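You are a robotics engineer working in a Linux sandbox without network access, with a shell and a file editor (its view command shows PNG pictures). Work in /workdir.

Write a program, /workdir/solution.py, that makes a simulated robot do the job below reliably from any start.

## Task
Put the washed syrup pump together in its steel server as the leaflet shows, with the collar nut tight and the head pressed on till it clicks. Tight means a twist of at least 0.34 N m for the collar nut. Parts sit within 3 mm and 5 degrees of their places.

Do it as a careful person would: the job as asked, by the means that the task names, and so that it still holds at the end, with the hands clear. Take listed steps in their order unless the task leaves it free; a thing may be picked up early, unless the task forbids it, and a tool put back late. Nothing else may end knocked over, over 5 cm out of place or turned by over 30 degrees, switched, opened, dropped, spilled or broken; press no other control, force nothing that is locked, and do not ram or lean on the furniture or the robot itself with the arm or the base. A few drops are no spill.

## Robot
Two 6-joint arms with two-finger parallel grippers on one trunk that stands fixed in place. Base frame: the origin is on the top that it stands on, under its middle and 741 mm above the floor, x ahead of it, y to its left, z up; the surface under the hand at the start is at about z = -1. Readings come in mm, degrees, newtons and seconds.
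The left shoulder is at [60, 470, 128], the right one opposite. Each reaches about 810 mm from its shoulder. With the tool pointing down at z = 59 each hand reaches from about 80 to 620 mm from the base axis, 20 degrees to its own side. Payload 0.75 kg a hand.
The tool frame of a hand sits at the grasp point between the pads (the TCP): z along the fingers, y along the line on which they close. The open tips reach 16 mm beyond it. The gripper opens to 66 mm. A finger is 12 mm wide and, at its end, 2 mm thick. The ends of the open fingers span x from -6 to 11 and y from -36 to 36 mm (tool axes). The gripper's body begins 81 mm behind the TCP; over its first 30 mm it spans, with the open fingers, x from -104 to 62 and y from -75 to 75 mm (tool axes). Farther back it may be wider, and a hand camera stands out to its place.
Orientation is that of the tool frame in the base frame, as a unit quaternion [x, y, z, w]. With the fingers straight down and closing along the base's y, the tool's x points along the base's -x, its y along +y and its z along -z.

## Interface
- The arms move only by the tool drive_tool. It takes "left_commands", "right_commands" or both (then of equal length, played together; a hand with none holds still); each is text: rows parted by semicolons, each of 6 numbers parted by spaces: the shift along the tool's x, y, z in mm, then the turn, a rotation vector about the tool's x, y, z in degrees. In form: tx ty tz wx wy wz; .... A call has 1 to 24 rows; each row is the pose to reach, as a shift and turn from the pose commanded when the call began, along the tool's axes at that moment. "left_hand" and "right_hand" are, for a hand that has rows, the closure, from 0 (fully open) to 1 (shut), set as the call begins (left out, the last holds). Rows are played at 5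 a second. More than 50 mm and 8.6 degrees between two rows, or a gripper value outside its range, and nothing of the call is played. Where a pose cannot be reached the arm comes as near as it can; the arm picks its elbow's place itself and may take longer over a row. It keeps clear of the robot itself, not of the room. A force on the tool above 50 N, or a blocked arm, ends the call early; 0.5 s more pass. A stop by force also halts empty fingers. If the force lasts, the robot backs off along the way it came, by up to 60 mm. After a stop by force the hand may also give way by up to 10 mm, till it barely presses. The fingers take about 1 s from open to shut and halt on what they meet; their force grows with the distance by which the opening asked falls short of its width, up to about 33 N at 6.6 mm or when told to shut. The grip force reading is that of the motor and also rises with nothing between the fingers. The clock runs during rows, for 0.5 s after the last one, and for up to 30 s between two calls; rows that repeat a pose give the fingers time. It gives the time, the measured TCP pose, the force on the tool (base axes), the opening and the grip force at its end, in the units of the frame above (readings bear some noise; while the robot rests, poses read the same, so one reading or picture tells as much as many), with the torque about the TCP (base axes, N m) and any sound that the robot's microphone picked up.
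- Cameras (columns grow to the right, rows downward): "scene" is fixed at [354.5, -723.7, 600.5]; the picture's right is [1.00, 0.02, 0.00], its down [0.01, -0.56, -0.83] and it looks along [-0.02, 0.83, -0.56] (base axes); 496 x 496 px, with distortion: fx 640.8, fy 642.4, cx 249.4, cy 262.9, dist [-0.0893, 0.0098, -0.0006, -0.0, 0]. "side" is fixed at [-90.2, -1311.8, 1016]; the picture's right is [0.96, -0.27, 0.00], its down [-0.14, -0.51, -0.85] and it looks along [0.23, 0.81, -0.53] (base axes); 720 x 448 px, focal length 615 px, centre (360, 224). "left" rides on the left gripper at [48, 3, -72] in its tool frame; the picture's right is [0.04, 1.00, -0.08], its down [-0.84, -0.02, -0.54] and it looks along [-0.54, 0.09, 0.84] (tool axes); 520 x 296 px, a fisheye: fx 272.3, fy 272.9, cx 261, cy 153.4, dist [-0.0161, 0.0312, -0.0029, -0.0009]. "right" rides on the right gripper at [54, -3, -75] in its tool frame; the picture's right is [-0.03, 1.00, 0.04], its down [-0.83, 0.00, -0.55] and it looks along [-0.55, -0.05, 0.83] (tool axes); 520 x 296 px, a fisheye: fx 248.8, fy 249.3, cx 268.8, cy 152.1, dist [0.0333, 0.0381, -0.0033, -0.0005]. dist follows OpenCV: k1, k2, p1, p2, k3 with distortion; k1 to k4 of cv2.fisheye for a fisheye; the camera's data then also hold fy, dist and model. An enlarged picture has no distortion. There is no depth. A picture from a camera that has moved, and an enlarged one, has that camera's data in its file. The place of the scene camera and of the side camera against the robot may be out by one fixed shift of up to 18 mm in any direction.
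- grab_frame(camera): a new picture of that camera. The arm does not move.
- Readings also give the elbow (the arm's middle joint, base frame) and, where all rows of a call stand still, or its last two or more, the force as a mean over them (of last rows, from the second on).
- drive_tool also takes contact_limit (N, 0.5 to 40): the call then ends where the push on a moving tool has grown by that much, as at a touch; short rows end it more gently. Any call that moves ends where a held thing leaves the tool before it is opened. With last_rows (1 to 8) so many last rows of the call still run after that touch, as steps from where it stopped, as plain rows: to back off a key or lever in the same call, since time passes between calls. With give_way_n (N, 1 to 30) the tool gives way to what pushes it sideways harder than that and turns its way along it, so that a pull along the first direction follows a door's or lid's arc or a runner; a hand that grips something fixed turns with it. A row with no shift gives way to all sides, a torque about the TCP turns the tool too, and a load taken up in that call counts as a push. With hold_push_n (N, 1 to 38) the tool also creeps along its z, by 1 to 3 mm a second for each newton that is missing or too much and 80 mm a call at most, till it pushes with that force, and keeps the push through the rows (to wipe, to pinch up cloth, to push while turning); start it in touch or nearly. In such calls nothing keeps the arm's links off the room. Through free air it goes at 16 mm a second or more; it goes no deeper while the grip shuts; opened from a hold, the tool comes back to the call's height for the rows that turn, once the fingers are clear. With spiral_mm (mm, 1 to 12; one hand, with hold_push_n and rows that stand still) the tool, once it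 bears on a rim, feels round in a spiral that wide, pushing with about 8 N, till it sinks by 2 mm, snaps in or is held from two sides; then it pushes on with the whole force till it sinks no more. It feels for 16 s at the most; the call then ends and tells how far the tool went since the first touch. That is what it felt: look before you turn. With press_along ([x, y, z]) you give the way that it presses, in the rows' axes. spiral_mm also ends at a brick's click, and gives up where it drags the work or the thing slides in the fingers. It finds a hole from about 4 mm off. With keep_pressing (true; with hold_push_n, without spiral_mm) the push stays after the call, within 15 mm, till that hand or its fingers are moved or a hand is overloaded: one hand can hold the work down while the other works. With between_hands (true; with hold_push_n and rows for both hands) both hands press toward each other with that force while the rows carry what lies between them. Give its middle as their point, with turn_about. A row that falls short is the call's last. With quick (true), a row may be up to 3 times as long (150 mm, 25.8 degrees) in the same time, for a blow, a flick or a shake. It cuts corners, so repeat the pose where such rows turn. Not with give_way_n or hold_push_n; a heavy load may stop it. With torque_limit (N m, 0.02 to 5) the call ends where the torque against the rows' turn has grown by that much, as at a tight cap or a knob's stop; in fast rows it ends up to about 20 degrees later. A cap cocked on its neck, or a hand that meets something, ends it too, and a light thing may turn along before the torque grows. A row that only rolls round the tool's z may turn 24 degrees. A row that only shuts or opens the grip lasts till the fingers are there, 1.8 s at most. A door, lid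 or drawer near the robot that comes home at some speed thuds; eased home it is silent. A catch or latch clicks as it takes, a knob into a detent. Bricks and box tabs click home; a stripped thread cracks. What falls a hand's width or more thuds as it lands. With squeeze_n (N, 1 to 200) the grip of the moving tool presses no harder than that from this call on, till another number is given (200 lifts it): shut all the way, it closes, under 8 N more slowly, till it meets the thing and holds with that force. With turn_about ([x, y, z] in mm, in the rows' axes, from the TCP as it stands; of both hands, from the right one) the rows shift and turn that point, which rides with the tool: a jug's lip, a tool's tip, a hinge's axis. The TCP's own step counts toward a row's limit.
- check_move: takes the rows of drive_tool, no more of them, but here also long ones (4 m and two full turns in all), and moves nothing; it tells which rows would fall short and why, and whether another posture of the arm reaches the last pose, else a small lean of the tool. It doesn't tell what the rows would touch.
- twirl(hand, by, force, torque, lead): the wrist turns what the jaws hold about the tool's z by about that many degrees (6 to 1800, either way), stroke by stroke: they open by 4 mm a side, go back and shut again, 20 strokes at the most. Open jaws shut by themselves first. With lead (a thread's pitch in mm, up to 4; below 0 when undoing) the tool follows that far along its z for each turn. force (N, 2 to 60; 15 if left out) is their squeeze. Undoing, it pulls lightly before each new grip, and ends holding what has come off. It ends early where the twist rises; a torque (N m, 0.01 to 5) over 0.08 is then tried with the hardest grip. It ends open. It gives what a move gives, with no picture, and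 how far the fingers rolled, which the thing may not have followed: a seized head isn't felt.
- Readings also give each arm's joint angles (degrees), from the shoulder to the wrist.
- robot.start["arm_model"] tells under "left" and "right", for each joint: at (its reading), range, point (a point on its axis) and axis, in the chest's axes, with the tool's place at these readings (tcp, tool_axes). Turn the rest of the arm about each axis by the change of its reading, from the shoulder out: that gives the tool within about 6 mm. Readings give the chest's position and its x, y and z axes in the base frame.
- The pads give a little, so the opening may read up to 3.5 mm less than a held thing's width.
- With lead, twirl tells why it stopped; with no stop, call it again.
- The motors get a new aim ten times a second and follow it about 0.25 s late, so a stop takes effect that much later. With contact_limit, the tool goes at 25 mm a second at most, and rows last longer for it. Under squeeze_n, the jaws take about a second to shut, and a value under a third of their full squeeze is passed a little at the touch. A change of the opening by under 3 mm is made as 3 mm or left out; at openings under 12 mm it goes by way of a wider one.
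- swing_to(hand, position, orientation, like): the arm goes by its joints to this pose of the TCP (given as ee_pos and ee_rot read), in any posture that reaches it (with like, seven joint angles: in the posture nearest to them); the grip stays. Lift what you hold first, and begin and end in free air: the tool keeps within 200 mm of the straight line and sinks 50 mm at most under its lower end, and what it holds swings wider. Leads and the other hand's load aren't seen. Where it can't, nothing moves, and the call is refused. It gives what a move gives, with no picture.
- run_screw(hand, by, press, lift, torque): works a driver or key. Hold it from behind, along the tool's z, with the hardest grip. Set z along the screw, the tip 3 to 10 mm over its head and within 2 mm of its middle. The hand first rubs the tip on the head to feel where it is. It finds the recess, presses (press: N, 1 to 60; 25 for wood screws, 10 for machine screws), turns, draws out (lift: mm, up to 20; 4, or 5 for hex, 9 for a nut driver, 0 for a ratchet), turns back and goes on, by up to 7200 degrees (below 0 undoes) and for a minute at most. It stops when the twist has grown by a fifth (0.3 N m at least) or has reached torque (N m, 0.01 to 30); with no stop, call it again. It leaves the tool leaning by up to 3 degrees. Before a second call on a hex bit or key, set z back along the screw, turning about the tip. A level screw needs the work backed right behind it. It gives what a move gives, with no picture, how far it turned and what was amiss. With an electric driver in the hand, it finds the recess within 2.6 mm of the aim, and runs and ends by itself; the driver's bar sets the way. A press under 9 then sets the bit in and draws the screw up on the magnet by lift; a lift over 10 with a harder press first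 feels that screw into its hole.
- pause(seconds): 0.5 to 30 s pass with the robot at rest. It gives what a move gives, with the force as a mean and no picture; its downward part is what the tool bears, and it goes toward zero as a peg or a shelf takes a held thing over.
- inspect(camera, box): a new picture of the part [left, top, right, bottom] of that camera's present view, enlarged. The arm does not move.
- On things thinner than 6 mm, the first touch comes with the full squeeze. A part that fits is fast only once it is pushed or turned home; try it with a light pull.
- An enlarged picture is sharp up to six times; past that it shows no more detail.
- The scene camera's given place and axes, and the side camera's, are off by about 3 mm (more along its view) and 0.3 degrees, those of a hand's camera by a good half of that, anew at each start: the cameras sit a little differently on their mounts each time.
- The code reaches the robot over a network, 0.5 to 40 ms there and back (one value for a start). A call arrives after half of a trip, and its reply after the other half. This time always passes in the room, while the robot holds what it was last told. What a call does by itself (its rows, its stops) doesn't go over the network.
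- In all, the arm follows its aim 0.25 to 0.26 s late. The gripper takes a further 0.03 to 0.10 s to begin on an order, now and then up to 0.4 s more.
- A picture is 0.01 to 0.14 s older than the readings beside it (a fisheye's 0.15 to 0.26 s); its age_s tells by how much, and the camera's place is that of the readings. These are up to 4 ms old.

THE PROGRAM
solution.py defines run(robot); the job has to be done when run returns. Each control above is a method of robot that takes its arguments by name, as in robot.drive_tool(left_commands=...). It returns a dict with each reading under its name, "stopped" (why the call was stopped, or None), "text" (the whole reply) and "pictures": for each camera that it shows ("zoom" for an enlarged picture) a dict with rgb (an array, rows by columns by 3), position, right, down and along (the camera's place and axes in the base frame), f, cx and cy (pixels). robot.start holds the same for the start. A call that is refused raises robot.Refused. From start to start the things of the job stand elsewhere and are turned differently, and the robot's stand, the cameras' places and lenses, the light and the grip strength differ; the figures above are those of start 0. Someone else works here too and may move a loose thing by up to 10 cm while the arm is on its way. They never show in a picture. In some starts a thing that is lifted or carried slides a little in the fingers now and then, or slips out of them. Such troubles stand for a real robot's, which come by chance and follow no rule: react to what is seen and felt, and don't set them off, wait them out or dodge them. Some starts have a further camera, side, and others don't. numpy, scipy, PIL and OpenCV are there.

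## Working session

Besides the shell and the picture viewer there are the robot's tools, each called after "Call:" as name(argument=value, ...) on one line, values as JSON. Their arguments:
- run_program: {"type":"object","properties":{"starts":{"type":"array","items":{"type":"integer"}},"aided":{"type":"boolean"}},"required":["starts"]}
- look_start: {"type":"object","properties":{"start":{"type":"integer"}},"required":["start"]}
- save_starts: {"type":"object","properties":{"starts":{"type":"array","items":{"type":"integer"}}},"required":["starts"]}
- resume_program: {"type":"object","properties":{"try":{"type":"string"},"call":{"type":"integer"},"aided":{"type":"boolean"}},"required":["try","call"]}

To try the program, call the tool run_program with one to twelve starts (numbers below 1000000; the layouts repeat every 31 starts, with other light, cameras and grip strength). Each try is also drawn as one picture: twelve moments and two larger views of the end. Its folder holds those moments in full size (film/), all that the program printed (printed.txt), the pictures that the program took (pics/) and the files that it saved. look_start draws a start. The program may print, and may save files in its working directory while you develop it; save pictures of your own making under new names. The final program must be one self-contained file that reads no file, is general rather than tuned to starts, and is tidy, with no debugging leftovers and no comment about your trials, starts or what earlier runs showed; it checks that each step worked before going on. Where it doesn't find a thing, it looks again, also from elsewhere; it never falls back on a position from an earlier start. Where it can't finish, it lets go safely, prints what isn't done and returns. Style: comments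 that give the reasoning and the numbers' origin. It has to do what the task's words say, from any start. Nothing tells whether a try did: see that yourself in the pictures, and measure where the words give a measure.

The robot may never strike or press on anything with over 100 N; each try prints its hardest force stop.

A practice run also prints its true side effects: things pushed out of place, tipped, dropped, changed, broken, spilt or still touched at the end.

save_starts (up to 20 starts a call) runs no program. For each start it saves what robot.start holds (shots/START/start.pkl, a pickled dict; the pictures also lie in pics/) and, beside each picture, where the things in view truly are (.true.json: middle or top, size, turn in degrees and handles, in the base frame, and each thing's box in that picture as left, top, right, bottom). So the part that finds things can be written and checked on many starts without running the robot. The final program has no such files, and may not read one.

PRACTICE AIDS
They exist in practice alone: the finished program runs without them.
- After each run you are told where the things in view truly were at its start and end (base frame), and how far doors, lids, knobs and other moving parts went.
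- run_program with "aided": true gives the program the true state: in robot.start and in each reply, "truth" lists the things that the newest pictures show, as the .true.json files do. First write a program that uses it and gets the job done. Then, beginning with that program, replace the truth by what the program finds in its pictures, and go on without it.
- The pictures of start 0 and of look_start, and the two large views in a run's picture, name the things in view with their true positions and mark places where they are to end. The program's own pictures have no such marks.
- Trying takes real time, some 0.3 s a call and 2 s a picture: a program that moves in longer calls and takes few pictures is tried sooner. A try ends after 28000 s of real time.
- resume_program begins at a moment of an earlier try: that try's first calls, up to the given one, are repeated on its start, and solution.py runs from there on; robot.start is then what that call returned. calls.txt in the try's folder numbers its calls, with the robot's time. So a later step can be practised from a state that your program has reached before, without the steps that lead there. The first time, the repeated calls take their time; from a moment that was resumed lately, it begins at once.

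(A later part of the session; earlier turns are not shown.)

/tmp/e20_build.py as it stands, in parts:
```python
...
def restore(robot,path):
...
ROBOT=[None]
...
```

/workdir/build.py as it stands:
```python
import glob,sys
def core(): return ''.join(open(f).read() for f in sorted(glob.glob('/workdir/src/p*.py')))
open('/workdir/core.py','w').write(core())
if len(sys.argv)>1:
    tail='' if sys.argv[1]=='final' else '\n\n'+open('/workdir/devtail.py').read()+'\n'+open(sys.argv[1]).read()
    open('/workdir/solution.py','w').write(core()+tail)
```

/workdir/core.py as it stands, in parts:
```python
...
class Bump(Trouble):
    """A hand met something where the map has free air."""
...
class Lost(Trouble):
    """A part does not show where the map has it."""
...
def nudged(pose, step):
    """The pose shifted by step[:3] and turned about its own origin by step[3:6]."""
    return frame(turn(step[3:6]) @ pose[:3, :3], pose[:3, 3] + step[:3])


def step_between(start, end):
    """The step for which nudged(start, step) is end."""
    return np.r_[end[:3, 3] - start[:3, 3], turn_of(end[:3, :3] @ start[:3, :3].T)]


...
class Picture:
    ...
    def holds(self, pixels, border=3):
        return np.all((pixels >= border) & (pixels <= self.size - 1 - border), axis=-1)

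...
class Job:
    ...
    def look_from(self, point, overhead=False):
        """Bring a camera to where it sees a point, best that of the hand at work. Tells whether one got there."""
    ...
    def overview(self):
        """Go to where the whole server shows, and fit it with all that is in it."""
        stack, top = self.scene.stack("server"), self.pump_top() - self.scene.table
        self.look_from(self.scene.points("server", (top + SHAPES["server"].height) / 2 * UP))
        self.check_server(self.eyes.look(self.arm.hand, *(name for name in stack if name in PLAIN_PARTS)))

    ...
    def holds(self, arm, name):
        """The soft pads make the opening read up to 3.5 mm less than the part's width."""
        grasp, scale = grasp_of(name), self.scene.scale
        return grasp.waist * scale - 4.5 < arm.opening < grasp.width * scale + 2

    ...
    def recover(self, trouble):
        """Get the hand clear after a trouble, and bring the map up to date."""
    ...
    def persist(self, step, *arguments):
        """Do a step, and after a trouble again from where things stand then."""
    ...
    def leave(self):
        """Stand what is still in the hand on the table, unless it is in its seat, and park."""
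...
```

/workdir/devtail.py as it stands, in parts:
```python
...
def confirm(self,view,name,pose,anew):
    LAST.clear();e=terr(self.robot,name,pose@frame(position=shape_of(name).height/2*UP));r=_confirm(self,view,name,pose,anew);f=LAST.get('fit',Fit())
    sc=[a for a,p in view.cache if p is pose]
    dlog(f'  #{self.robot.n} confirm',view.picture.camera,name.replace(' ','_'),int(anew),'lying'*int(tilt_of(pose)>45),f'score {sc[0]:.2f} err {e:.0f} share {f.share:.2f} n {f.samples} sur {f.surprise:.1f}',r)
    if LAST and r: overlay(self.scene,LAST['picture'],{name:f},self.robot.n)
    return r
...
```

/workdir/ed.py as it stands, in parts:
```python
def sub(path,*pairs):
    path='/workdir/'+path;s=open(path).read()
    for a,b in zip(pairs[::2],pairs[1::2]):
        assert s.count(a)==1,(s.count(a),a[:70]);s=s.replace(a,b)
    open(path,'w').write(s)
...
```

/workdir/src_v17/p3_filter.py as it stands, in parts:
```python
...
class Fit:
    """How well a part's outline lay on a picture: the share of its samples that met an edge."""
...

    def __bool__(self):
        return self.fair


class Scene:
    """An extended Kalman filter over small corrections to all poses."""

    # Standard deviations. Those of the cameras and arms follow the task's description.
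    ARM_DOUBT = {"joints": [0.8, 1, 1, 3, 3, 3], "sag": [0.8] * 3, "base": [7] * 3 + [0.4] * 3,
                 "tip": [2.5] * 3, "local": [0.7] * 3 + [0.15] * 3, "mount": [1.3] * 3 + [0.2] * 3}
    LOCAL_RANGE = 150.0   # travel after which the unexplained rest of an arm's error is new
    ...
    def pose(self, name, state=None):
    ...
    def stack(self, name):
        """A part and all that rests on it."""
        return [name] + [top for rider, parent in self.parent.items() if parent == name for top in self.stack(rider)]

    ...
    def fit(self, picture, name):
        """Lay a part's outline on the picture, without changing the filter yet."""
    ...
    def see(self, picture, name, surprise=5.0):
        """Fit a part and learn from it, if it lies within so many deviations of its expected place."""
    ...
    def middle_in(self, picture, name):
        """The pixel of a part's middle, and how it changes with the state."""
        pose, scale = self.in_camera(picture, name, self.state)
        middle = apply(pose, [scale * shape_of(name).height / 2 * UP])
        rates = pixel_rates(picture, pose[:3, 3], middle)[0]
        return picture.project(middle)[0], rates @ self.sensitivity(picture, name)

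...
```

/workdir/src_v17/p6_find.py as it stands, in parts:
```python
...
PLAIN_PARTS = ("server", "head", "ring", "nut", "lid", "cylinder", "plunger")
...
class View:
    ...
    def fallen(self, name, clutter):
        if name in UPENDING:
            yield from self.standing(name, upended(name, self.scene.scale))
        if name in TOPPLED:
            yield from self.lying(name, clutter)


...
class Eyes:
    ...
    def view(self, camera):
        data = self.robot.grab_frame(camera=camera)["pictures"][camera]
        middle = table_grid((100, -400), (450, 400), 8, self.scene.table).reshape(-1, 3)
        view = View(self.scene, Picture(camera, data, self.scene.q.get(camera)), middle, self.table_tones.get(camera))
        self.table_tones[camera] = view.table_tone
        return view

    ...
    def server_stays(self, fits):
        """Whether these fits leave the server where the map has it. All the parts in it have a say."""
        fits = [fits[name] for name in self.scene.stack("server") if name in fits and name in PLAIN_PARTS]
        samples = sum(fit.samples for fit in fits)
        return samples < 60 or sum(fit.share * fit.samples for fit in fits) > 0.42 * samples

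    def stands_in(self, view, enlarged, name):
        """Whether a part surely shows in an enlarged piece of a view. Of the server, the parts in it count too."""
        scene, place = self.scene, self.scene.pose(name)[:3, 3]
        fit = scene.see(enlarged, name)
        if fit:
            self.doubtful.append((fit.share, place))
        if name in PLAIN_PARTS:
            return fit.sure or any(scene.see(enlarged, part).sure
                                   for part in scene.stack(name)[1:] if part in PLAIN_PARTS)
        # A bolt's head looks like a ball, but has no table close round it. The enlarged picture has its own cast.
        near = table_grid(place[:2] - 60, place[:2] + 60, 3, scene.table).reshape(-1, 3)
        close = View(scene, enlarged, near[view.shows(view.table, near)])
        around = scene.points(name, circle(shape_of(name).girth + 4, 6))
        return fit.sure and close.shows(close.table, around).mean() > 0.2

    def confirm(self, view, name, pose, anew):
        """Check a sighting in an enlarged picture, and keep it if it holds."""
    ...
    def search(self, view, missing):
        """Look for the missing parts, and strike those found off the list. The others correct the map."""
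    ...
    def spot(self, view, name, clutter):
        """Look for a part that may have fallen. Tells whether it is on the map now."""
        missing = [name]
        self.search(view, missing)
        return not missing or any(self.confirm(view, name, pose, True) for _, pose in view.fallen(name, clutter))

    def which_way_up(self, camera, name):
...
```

```bash
cd /workdir && cp final_v17.py solution.py; for s in 410 415; do echo == $s; grep PROBE runs/074_start$s/dev.txt | cut -c7- | tr '\n' '|' | sed 's/old place|/* /g' | tr '|' '\n'; done
```

```text
== 410
#244 right err 444 -19 vis 1.00 pooled 0.28 ser:26/112/2.2 lid:29/72/3.0 cyl:29/147/4.9 
#245 right err 550 1 vis 1.00 pooled 0.32 ser:31/109/3.9 lid:42/74/3.2 cyl:27/146/3.0 
#246 right err 320 -34 vis 1.00 pooled 0.18 ser:4/113/2.4 lid:22/73/1.5 cyl:26/149/1.1 
* #248 scene err 1 0 vis 1.00 pooled 0.44 ser:50/135/0.9 lid:47/72/0.4 cyl:36/154/1.4 
#249 scene err 152 -6 vis 1.00 pooled 0.29 ser:55/155/1.0 lid:10/72/0.7 cyl:12/162/2.4 
#250 scene err 255 -4 vis 1.00 pooled 0.29 ser:39/154/1.0 lid:27/74/3.9 cyl:20/163/4.3 
#254 right err 267 6 vis 0.78 pooled 0.22 ser:16/110/1.5 lid:23/61/3.6 cyl:27/100/3.8 
* #262 left err 0 0 vis 0.00 pooled 0.00 ser:0/0/0.0 lid:0/0/0.0 cyl:0/0/0.0 
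* #266 left err 1 -0 vis 0.10 pooled 0.71 ser:72/87/0.8 lid:64/22/0.9 cyl:0/0/0.0 OLD
* #270 left err 1 -0 vis 0.90 pooled 0.82 ser:90/91/0.8 lid:85/72/0.9 cyl:76/143/2.6 OLD
#271 left err 1 -0 vis 0.89 pooled 0.81 ser:88/91/2.0 lid:78/72/0.9 cyl:78/144/2.5 OLD
#272 left err 483 41 vis 0.42 pooled 0.21 ser:13/93/1.8 lid:48/27/2.7 cyl:0/0/0.0 
#273 left err 239 11 vis 0.98 pooled 0.16 ser:29/103/2.1 lid:14/72/0.8 cyl:8/156/0.6 
* #277 left err 1 -0 vis 0.62 pooled 0.87 ser:91/130/0.8 lid:68/37/1.0 cyl:89/63/2.8 OLD
#278 left err 233 21 vis 1.00 pooled 0.18 ser:32/133/2.1 lid:11/73/1.3 cyl:10/163/1.7 
#279 left err 413 -9 vis 0.98 pooled 0.22 ser:41/102/1.7 lid:23/73/2.4 cyl:8/158/1.8 
#280 left err 1 -0 vis 0.62 pooled 0.88 ser:92/130/1.2 lid:73/37/1.1 cyl:87/63/3.0 OLD
#281 left err 386 16 vis 0.64 pooled 0.28 ser:25/99/0.9 lid:41/71/4.8 cyl:22/121/2.3 
* #285 left err 3 -0 vis 0.16 pooled 0.96 ser:96/49/0.6 lid:0/0/0.0 cyl:0/0/0.0 
#286 left err 105 -9 vis 0.97 pooled 0.22 ser:40/123/2.3 lid:21/72/3.8 cyl:9/163/2.5 
#287 left err 507 16 vis 0.81 pooled 0.15 ser:27/92/4.5 lid:11/74/0.5 cyl:9/157/1.2 
* #294 right err 0 0 vis 0.00 pooled 0.00 ser:0/0/0.0 lid:0/0/0.0 cyl:0/0/0.0 
#295 right err 310 -8 vis 1.00 pooled 0.28 ser:61/133/2.6 lid:7/72/1.9 cyl:10/162/1.0 OLD
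#296 right err 175 -4 vis 1.00 pooled 0.18 ser:23/133/1.1 lid:17/72/2.5 cyl:14/163/1.6 
#297 right err 415 -7 vis 0.97 pooled 0.23 ser:68/111/3.8 lid:0/72/0.0 cyl:3/162/0.9 OLD
* #301 right err 2 -0 vis 0.71 pooled 0.86 ser:98/133/3.0 lid:82/74/1.7 cyl:77/142/3.4 OLD
#302 right err 36 -9 vis 0.99 pooled 0.40 ser:34/133/1.8 lid:55/73/5.6 cyl:38/163/3.1 
* #306 right err 1 -0 vis 1.00 pooled 0.89 ser:98/154/1.5 lid:88/72/1.1 cyl:80/147/1.7 OLD
#307 right err 1 -0 vis 1.00 pooled 0.88 ser:98/154/1.8 lid:85/72/1.4 cyl:79/145/2.5 OLD
#308 right err 434 36 vis 0.65 pooled 0.23 ser:28/87/2.5 lid:34/61/4.2 cyl:16/129/3.5 
* #312 right err 2 -0 vis 0.81 pooled 0.86 ser:90/137/1.4 lid:77/71/1.1 cyl:88/95/1.7 OLD
#313 right err 433 1 vis 0.98 pooled 0.21 ser:39/102/2.0 lid:29/72/3.4 cyl:6/157/2.4 
#314 right err 273 -4 vis 1.00 pooled 0.14 ser:18/129/3.0 lid:10/72/1.2 cyl:12/161/3.2 
#315 right err 28 1 vis 0.95 pooled 0.27 ser:43/140/2.8 lid:15/72/3.5 cyl:18/152/4.3 
#316 right err 388 -29 vis 0.86 pooled 0.25 ser:23/127/1.2 lid:39/72/1.6 cyl:21/163/1.5 
* #320 right err 2 -0 vis 0.71 pooled 0.83 ser:92/96/1.2 lid:77/57/1.2 cyl:79/126/2.6 OLD
#321 right err 166 -9 vis 1.00 pooled 0.23 ser:29/112/1.7 lid:36/72/4.2 cyl:13/163/1.4 
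#322 right err 2 -0 vis 0.71 pooled 0.78 ser:92/96/2.9 lid:75/57/1.3 cyl:69/128/2.5 OLD
* #324 scene err 1 0 vis 1.00 pooled 0.83 ser:70/135/1.7 lid:83/72/1.7 cyl:94/163/3.0 OLD
#325 scene err 148 -6 vis 1.00 pooled 0.26 ser:61/155/2.3 lid:0/72/0.0 cyl:4/163/0.7 OLD
#326 scene err 255 -4 vis 1.00 pooled 0.25 ser:34/154/1.0 lid:30/74/4.2 cyl:14/162/3.6 
== 415
#171 right err 761 34 vis 0.94 pooled 0.27 ser:14/112/0.9 lid:35/169/1.5 
#172 right err 523 -1 vis 0.99 pooled 0.26 ser:29/112/2.5 lid:24/172/2.6 
#173 right err 393 -6 vis 1.00 pooled 0.22 ser:10/113/0.9 lid:29/174/3.5 
#174 right err 638 14 vis 1.00 pooled 0.26 ser:7/113/0.6 lid:39/170/2.0 
* #176 scene err 1 0 vis 1.00 pooled 0.64 ser:86/154/0.9 lid:46/190/0.9 OLD
#177 scene err 273 4 vis 1.00 pooled 0.26 ser:37/154/1.4 lid:17/191/3.7 
#178 scene err 477 14 vis 1.00 pooled 0.14 ser:18/154/2.1 lid:10/191/3.3 
#179 scene err 1 0 vis 1.00 pooled 0.61 ser:86/154/1.9 lid:41/190/0.9 OLD
#180 scene err 307 9 vis 1.00 pooled 0.17 ser:30/154/0.6 lid:7/191/0.3 
#184 right err 809 24 vis 1.00 pooled 0.21 ser:7/112/1.3 lid:31/173/4.6 
#185 right err 584 14 vis 1.00 pooled 0.18 ser:8/112/1.2 lid:25/175/2.8 
* #193 left err 0 0 vis 0.00 pooled 0.00 ser:0/0/0.0 lid:0/0/0.0 
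* #200 left err 1 0 vis 0.37 pooled 0.95 ser:100/57/0.9 lid:89/53/1.6 OLD
#201 left err 195 14 vis 1.00 pooled 0.22 ser:34/133/2.2 lid:13/180/2.3 
#202 left err 318 24 vis 1.00 pooled 0.16 ser:31/112/2.0 lid:6/177/0.8 
* #206 left err 1 0 vis 1.00 pooled 0.88 ser:91/133/0.4 lid:85/190/1.5 OLD
#207 left err 1 0 vis 1.00 pooled 0.89 ser:92/133/1.0 lid:86/190/1.5 OLD
#208 left err 214 38 vis 0.70 pooled 0.15 ser:48/60/1.6 lid:3/166/0.5 
#209 left err 256 -21 vis 0.66 pooled 0.18 ser:34/92/3.2 lid:8/139/2.4 
#210 left err 323 34 vis 0.91 pooled 0.16 ser:26/103/2.9 lid:10/177/4.3 
* #214 left err 0 0 vis 0.00 pooled 0.00 ser:0/0/0.0 lid:0/0/0.0 
* #221 right err 3 0 vis 0.30 pooled 0.91 ser:100/59/2.1 lid:69/26/1.3 OLD
#222 right err 176 24 vis 1.00 pooled 0.27 ser:36/114/1.1 lid:22/191/3.8 
* #226 right err 4 0 vis 1.00 pooled 0.91 ser:100/133/2.1 lid:85/190/0.5 OLD
#227 right err 3 0 vis 1.00 pooled 0.89 ser:100/133/2.4 lid:82/190/0.5 OLD
#234 right err 560 34 vis 0.91 pooled 0.08 ser:8/98/2.5 lid:8/182/0.4 
#235 right err 647 9 vis 0.98 pooled 0.20 ser:19/106/0.8 lid:21/177/1.9 
* #239 right err 1 0 vis 1.00 pooled 0.89 ser:100/140/1.8 lid:81/190/1.2 OLD
#240 right err 1 0 vis 1.00 pooled 0.89 ser:100/140/1.9 lid:81/190/1.2 OLD
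#241 right err 216 -1 vis 1.00 pooled 0.22 ser:31/133/2.1 lid:16/190/1.7 
#242 right err 205 24 vis 0.91 pooled 0.26 ser:42/107/3.2 lid:16/191/3.5 
* #244 scene err 1 0 vis 1.00 pooled 0.87 ser:87/154/1.2 lid:87/190/1.0 OLD
#245 scene err 267 4 vis 1.00 pooled 0.19 ser:33/154/2.4 lid:8/190/1.9 
#246 scene err 477 19 vis 1.00 pooled 0.15 ser:21/154/2.3 lid:10/191/3.2 
#247 scene err 305 9 vis 1.00 pooled 0.18 ser:31/154/1.1 lid:8/191/0.5 
#248 scene err 215 4 vis 1.00 pooled 0.24 ser:25/151/2.4 lid:23/190/1.7 
```

```bash
cd /workdir && cat > /tmp/ed3.py <<'EOF'
import sys; sys.path.insert(0,'/workdir')
from ed import *
sub('src/p3_filter.py', '''    def __bool__(self):
        return self.fair

''', '''    def __bool__(self):
        return self.fair


def pooled(fits):
    """The fits of several parts as one."""
    samples = sum(fit.samples for fit in fits)
    return Fit(sum(fit.share * fit.samples for fit in fits) / max(samples, 1), samples)

''')
sub('src/p6_find.py', '''        fits = [fits[name] for name in self.scene.stack("server") if name in fits and name in PLAIN_PARTS]
        samples = sum(fit.samples for fit in fits)
        return samples < 60 or sum(fit.share * fit.samples for fit in fits) > 0.42 * samples
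''', '''        fit = pooled([fits[name] for name in self.scene.stack("server") if name in fits and name in PLAIN_PARTS])
        return fit.samples < 60 or fit.share > 0.42
''',
'''        if name in PLAIN_PARTS:
            return fit.sure or any(scene.see(enlarged, part).sure
                                   for part in scene.stack(name)[1:] if part in PLAIN_PARTS)
''', '''        if inside := [scene.see(enlarged, part) for part in scene.stack(name)[1:] if part in PLAIN_PARTS]:
            # The closed server's straight edges fit a leaflet's corner by up to 0.7; its round parts do not.
            return fit.fair and (pooled(inside).sure or fit.share > 0.85 and fit.samples > 110)
        if name in PLAIN_PARTS:
            return fit.sure
''',
'''        missing = [name]
        self.search(view, missing)
        return not missing or any(self.confirm(view, name, pose, True) for _, pose in view.fallen(name, clutter))
''', '''        scene, missing = self.scene, [name]
        self.search(view, missing)
        poses = (pose for _, pose in view.fallen(name, clutter))
        if name in scene.parent and view.picture.holds(scene.middle_in(view.picture, name)[0]):
            poses = [scene.pose(name)]   # a server that the search passes over may well be where it was
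        return not missing or any(self.confirm(view, name, pose, True) for pose in poses)
''')
EOF
python3 /tmp/ed3.py && awk 'length>120{print FILENAME": "FNR}' src/*.py; cat > e27.py <<'EOF'
def run(robot):
    job=restore(robot,'074_start410/ck_inletball.pkl');sc=job.scene;true=sc.pose('server')
    def report(tag): print(tag,ROBOT[0].n,step_between(true,sc.pose('server')))
    job.look_from(sc.pose('inlet ball')[:3,3])
    job.recover(Bump('test'));report('bump')
    sc.nominal['server']=nudged(sc.nominal['server'],np.array([-35,40,0,0,0,20.]));job.recover(Lost('server'));report('moved')
    job.overview();report('overview')
    sc.nominal['server']=nudged(sc.nominal['server'],np.array([0,0,0,0,0,22.]));job.recover(Lost('server'));report('turned')
    job.persist(job.install,'inlet ball');report('ball');job.leave()
EOF
python3 build.py e27.py; grep "^CK" runs/074_start410/dev.txt
```

```text
CK lid call 53
CK cylinder call 178
```

```bash
cd /workdir && cat > e27.py <<'EOF'
def run(robot):
    job=restore(robot,'074_start410/ck_cylinder.pkl');sc=job.scene;true=sc.pose('server')
    def report(tag): print(tag,ROBOT[0].n,step_between(true,sc.pose('server')))
    job.look_from(sc.pose('inlet ball')[:3,3])
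    job.recover(Bump('test'));report('bump')
    job.persist(job.install,'cylinder');report('cylinder')
    sc.nominal['server']=nudged(sc.nominal['server'],np.array([-15,20,0,0,0,20.]));job.recover(Lost('server'));report('moved')
    job.overview();report('overview')
    sc.nominal['server']=nudged(sc.nominal['server'],np.array([0,0,0,0,0,22.]));job.recover(Lost('server'));report('turned')
    job.leave()
EOF
python3 build.py e27.py
```

```text
(no output)
```

Call:
resume_program(try="074_start410", call=178, aided=true)

```text
start 410: the program crashed; ended at 286 s after 9 calls; force stops 0; side effects: none; picture: runs/075_start410/film.png
truly, at the start (base frame, mm): syrup server middle [455.0, -28.0, 40.0], turned 98.0 degrees; server lid middle [509.0, 223.0, 6.0], turned 3.0 degrees; pump cylinder middle [242.0, 12.0, 41.0], turned 86.0 degrees; valve ball middle [150.0, -122.0, -3.0], turned -43.0 degrees; pump spring middle [361.0, 166.0, 13.0], turned 149.0 degrees; pump plunger middle [319.0, -352.0, 42.0], turned 157.0 degrees; portion ring middle [468.0, -343.0, -2.0], turned 4.0 degrees; valve ball middle [430.0, -160.0, -3.0], turned -134.0 degrees; collar nut middle [307.0, -79.0, 2.0], turned -79.0 degrees; pump head middle [342.0, -182.0, 6.0], turned 161.0 degrees; letter tile middle [309.0, 216.0, -2.0], turned -87.0 degrees; ball rest middle [221.0, -77.0, -5.0], turned -112.0 degrees; leaflet middle [646.0, -133.0, 133.0], turned -88.0 degrees; letter tile middle [170.0, 264.0, -2.0], turned -130.0 degrees; scrap tray middle [262.0, -469.0, 2.0], turned -116.0 degrees; letter tile middle [377.0, 336.0, -2.0], turned 4.0 degrees
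truly, at the end (base frame, mm): syrup server middle [455.0, -28.0, 40.0], turned 98.0 degrees; server lid middle [455.0, -28.0, 96.0], turned -82.0 degrees; pump cylinder middle [242.0, 12.0, 41.0], turned 86.0 degrees; valve ball middle [150.0, -122.0, -3.0], turned -43.0 degrees; pump spring middle [361.0, 166.0, 13.0], turned 149.0 degrees; pump plunger middle [319.0, -352.0, 42.0], turned 157.0 degrees; portion ring middle [468.0, -343.0, -2.0], turned 4.0 degrees; valve ball middle [430.0, -160.0, -3.0], turned -134.0 degrees; collar nut middle [307.0, -79.0, 2.0], turned -79.0 degrees; pump head middle [342.0, -182.0, 6.0], turned 161.0 degrees; ball rest middle [221.0, -77.0, -5.0], turned -112.0 degrees; letter board middle [344.0, 641.0, 0.0], turned -97.0 degrees; letter tile middle [272.0, 411.0, -2.0], turned -120.0 degrees; letter tile middle [352.0, 406.0, -2.0], turned -71.0 degrees; scrap tray middle [262.0, -469.0, 2.0], turned -116.0 degrees; letter tile middle [265.0, 339.0, -2.0], turned -108.0 degrees
#3 None TROUBLE test
Traceback (most recent call last):
  File "solution.py", line 2994, in run
    job.recover(Bump('test'));report('bump')
    ~~~~~~~~~~~^^^^^^^^^^^^^^
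  File "solution.py", line 2975, in recover
    print(f'#{ROBOT[0].n}',name,'TROUBLE',str(trouble)[:90]);dlog('TROUBLE',name,trouble);_recover(self,trouble)
                                                                                          ~~~~~~~~^^^^^^^^^^^^^^
  File "solution.py", line 2798, in recover
    self.need(lost)
    ~~~~~~~~~^^^^^^
  File "solution.py", line 2195, in need
    if not self.find(name):
           ~~~~~~~~~^^^^^^
  File "solution.py", line 2941, in g
    try: r=f(self,*a,**k)
           ~^^^^^^^^^^^^^
  File "solution.py", line 2189, in find
    if self.eyes.spot(view, name, self.plan.clutter) and (name == "server" or self.bears_out(name)):
       ~~~~~~~~~~~~~~^^^^^^^^^^^^^^^^^^^^^^^^^^^^^^^
  File "solution.py", line 2060, in spot
    return not missing or any(self.confirm(view, name, pose, True) for pose in poses)
                          ~~~^^^^^^^^^^^^^^^^^^^^^^^^^^^^^^^^^^^^^^^^^^^^^^^^^^^^^^^^
  File "solution.py", line 2060, in <genexpr>
    return not missing or any(self.confirm(view, name, pose, True) for pose in poses)
                              ~~~~~~~~~~~~^^^^^^^^^^^^^^^^^^^^^^^^
  File "solution.py", line 2906, in confirm
    dlog(f'  #{self.robot.n} confirm',view.picture.camera,name.replace(' ','_'),int(anew),'lying'*int(tilt_of(pose)>45),f'score {sc[0]:.2f} err {e:.0f} share {f.share:.2f} n {f.samples} sur {f.surprise:.1f}',r)
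                                                                                                                                 ~~^^^
IndexError: list index out of range
```

```bash
cd /workdir && python3 build.py final; grep "confirm.*server" runs/075*/dev.txt | cut -c1-110
```

```text
(no output)
```

```bash
cd /workdir && sed -i 's/sc=\[a for a,p in view.cache if p is pose\]/sc=[a for a,p in getattr(view,"cache",[]) if p is pose]+[0]/' devtail.py && python3 build.py e27.py
```

```text
(no output)
```

Call:
resume_program(try="074_start410", call=178, aided=true)

```text
start 410: the program ran to its end; ended at 426 s after 135 calls; force stops 0; side effects: none; picture: runs/076_start410/film.png
truly, at the start (base frame, mm): syrup server middle [455.0, -28.0, 40.0], turned 98.0 degrees; server lid middle [509.0, 223.0, 6.0], turned 3.0 degrees; pump cylinder middle [242.0, 12.0, 41.0], turned 86.0 degrees; valve ball middle [150.0, -122.0, -3.0], turned -43.0 degrees; pump spring middle [361.0, 166.0, 13.0], turned 149.0 degrees; pump plunger middle [319.0, -352.0, 42.0], turned 157.0 degrees; portion ring middle [468.0, -343.0, -2.0], turned 4.0 degrees; valve ball middle [430.0, -160.0, -3.0], turned -134.0 degrees; collar nut middle [307.0, -79.0, 2.0], turned -79.0 degrees; pump head middle [342.0, -182.0, 6.0], turned 161.0 degrees; letter tile middle [309.0, 216.0, -2.0], turned -87.0 degrees; ball rest middle [221.0, -77.0, -5.0], turned -112.0 degrees; leaflet middle [646.0, -133.0, 133.0], turned -88.0 degrees; letter tile middle [170.0, 264.0, -2.0], turned -130.0 degrees; scrap tray middle [262.0, -469.0, 2.0], turned -116.0 degrees; letter tile middle [377.0, 336.0, -2.0], turned 4.0 degrees
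truly, at the end (base frame, mm): syrup server middle [455.0, -28.0, 40.0], turned 98.0 degrees; server lid middle [455.0, -28.0, 96.0], turned -82.0 degrees; pump cylinder middle [454.0, -28.0, 70.0], turned 65.0 degrees; valve ball middle [150.0, -122.0, -3.0], turned -43.0 degrees; pump spring middle [361.0, 166.0, 13.0], turned 149.0 degrees; pump plunger middle [319.0, -352.0, 42.0], turned 157.0 degrees; portion ring middle [468.0, -343.0, -2.0], turned 4.0 degrees; valve ball middle [430.0, -160.0, -3.0], turned -134.0 degrees; collar nut middle [307.0, -79.0, 2.0], turned -79.0 degrees; pump head middle [342.0, -182.0, 6.0], turned 161.0 degrees; letter board middle [344.0, 641.0, 0.0], turned -97.0 degrees; scrap tray middle [262.0, -469.0, 2.0], turned -116.0 degrees; leaflet middle [519.0, -603.0, 133.0], turned -91.0 degrees; letter tile middle [272.0, 411.0, -2.0], turned -120.0 degrees; letter tile middle [352.0, 406.0, -2.0], turned -71.0 degrees; letter tile middle [265.0, 339.0, -2.0], turned -108.0 degrees
#3 None TROUBLE test
bump 13 [ 0.72 -0.55 -0.17  0.    0.   -0.01]
cylinder 83 [-0.01 -0.41 -0.14  0.    0.   -0.04]
#83 None TROUBLE the server is not where it was
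moved 120 [ 0.51  0.46 -0.12  0.    0.   -0.02]
overview 124 [ 0.5   0.2  -0.17  0.    0.    0.01]
#124 None TROUBLE the server is not where it was
turned 130 [ 0.03  0.26 -0.11  0.    0.    0.11]
```

```bash
cd /workdir && python3 build.py final; grep "confirm.*server" runs/076*/dev.txt | cut -c1-110
```

```text
  #9 confirm right server 1  score 0.00 err 4 share 0.00 n 0 sur 0.0 False
  #11 confirm scene server 1  score 0.62 err 146 share 0.06 n 189 sur 0.5 False
  #12 confirm scene server 1  score 0.60 err 254 share 0.16 n 191 sur 4.0 False
  #13 confirm scene server 1  score 0.00 err 4 share 0.98 n 189 sur 0.6 True
  #89 confirm right server 1  score 0.62 err 635 share 0.26 n 146 sur 1.2 False
  #90 confirm right server 1  score 0.59 err 435 share 0.25 n 150 sur 1.2 False
  #92 confirm scene server 1  score 0.63 err 149 share 0.06 n 163 sur 0.7 False
  #93 confirm scene server 1  score 0.59 err 242 share 0.21 n 163 sur 2.0 False
  #94 confirm scene server 1  score 0.00 err 27 share 0.15 n 163 sur 2.7 False
  #98 confirm right server 1  score 0.57 err 282 share 0.27 n 127 sur 3.0 False
  #102 confirm scene server 1  score 0.63 err 155 share 0.05 n 163 sur 0.5 False
  #103 confirm scene server 1  score 0.58 err 257 share 0.15 n 162 sur 2.8 False
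  #104 confirm scene server 1  score 0.56 err 473 share 0.13 n 163 sur 2.0 False
  #105 confirm scene server 1  score 0.00 err 26 share 0.24 n 163 sur 4.6 False
  #110 confirm left server 1  score 0.55 err 191 share 0.14 n 163 sur 3.5 False
  #111 confirm left server 1  score 0.00 err 26 share 0.00 n 0 sur 0.0 False
  #115 confirm left server 1  score 0.55 err 129 share 0.15 n 163 sur 1.1 False
  #116 confirm left server 1  score 0.00 err 26 share 0.00 n 0 sur 0.0 False
  #120 confirm left server 1  score 0.66 err 5 share 0.74 n 147 sur 2.4 True
  #130 confirm left server 1  score 0.60 err 5 share 0.80 n 152 sur 0.7 True
```

```bash
cd /workdir && python3 build.py final && cp solution.py final_v18.py && cp -r src src_v18 && grep -c "dlog\|pickle\|truth" solution.py; awk 'length>120' solution.py | wc -l; head -40 solution.py; ls runs | grep -E "start(41[89]|42[0-7])$"
```

```text
0
0
"""Assemble the syrup pump in its server, in the leaflet's order.

The arms read their pose some millimetres and degrees wrong, while the parts fit with under a
millimetre of play. So one Kalman filter holds the parts' places together with the errors of
arms and cameras, and every picture corrects it by laying the parts' known outlines on the
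picture's edges. Moves are planned against that map and servoed joint by joint.

Units are mm, degrees and newtons. A pose is a 4 x 4 matrix in the base frame.
"""
import contextlib
import itertools

import cv2
import numpy as np
from scipy.ndimage import distance_transform_edt, map_coordinates
from scipy.spatial import ConvexHull, KDTree
from scipy.spatial.transform import Rotation

HANDS = ("left", "right")
UP = np.array([0.0, 0.0, 1.0])
norm = np.linalg.norm


class Trouble(Exception):
    """A step did not work out. The caller looks again and retries."""


class GiveUp(Exception):
    """The job cannot be finished."""


class Bump(Trouble):
    """A hand met something where the map has free air."""


class NoWay(Trouble):
    """The map shows no clear way for a hand."""


class Lost(Trouble):
```

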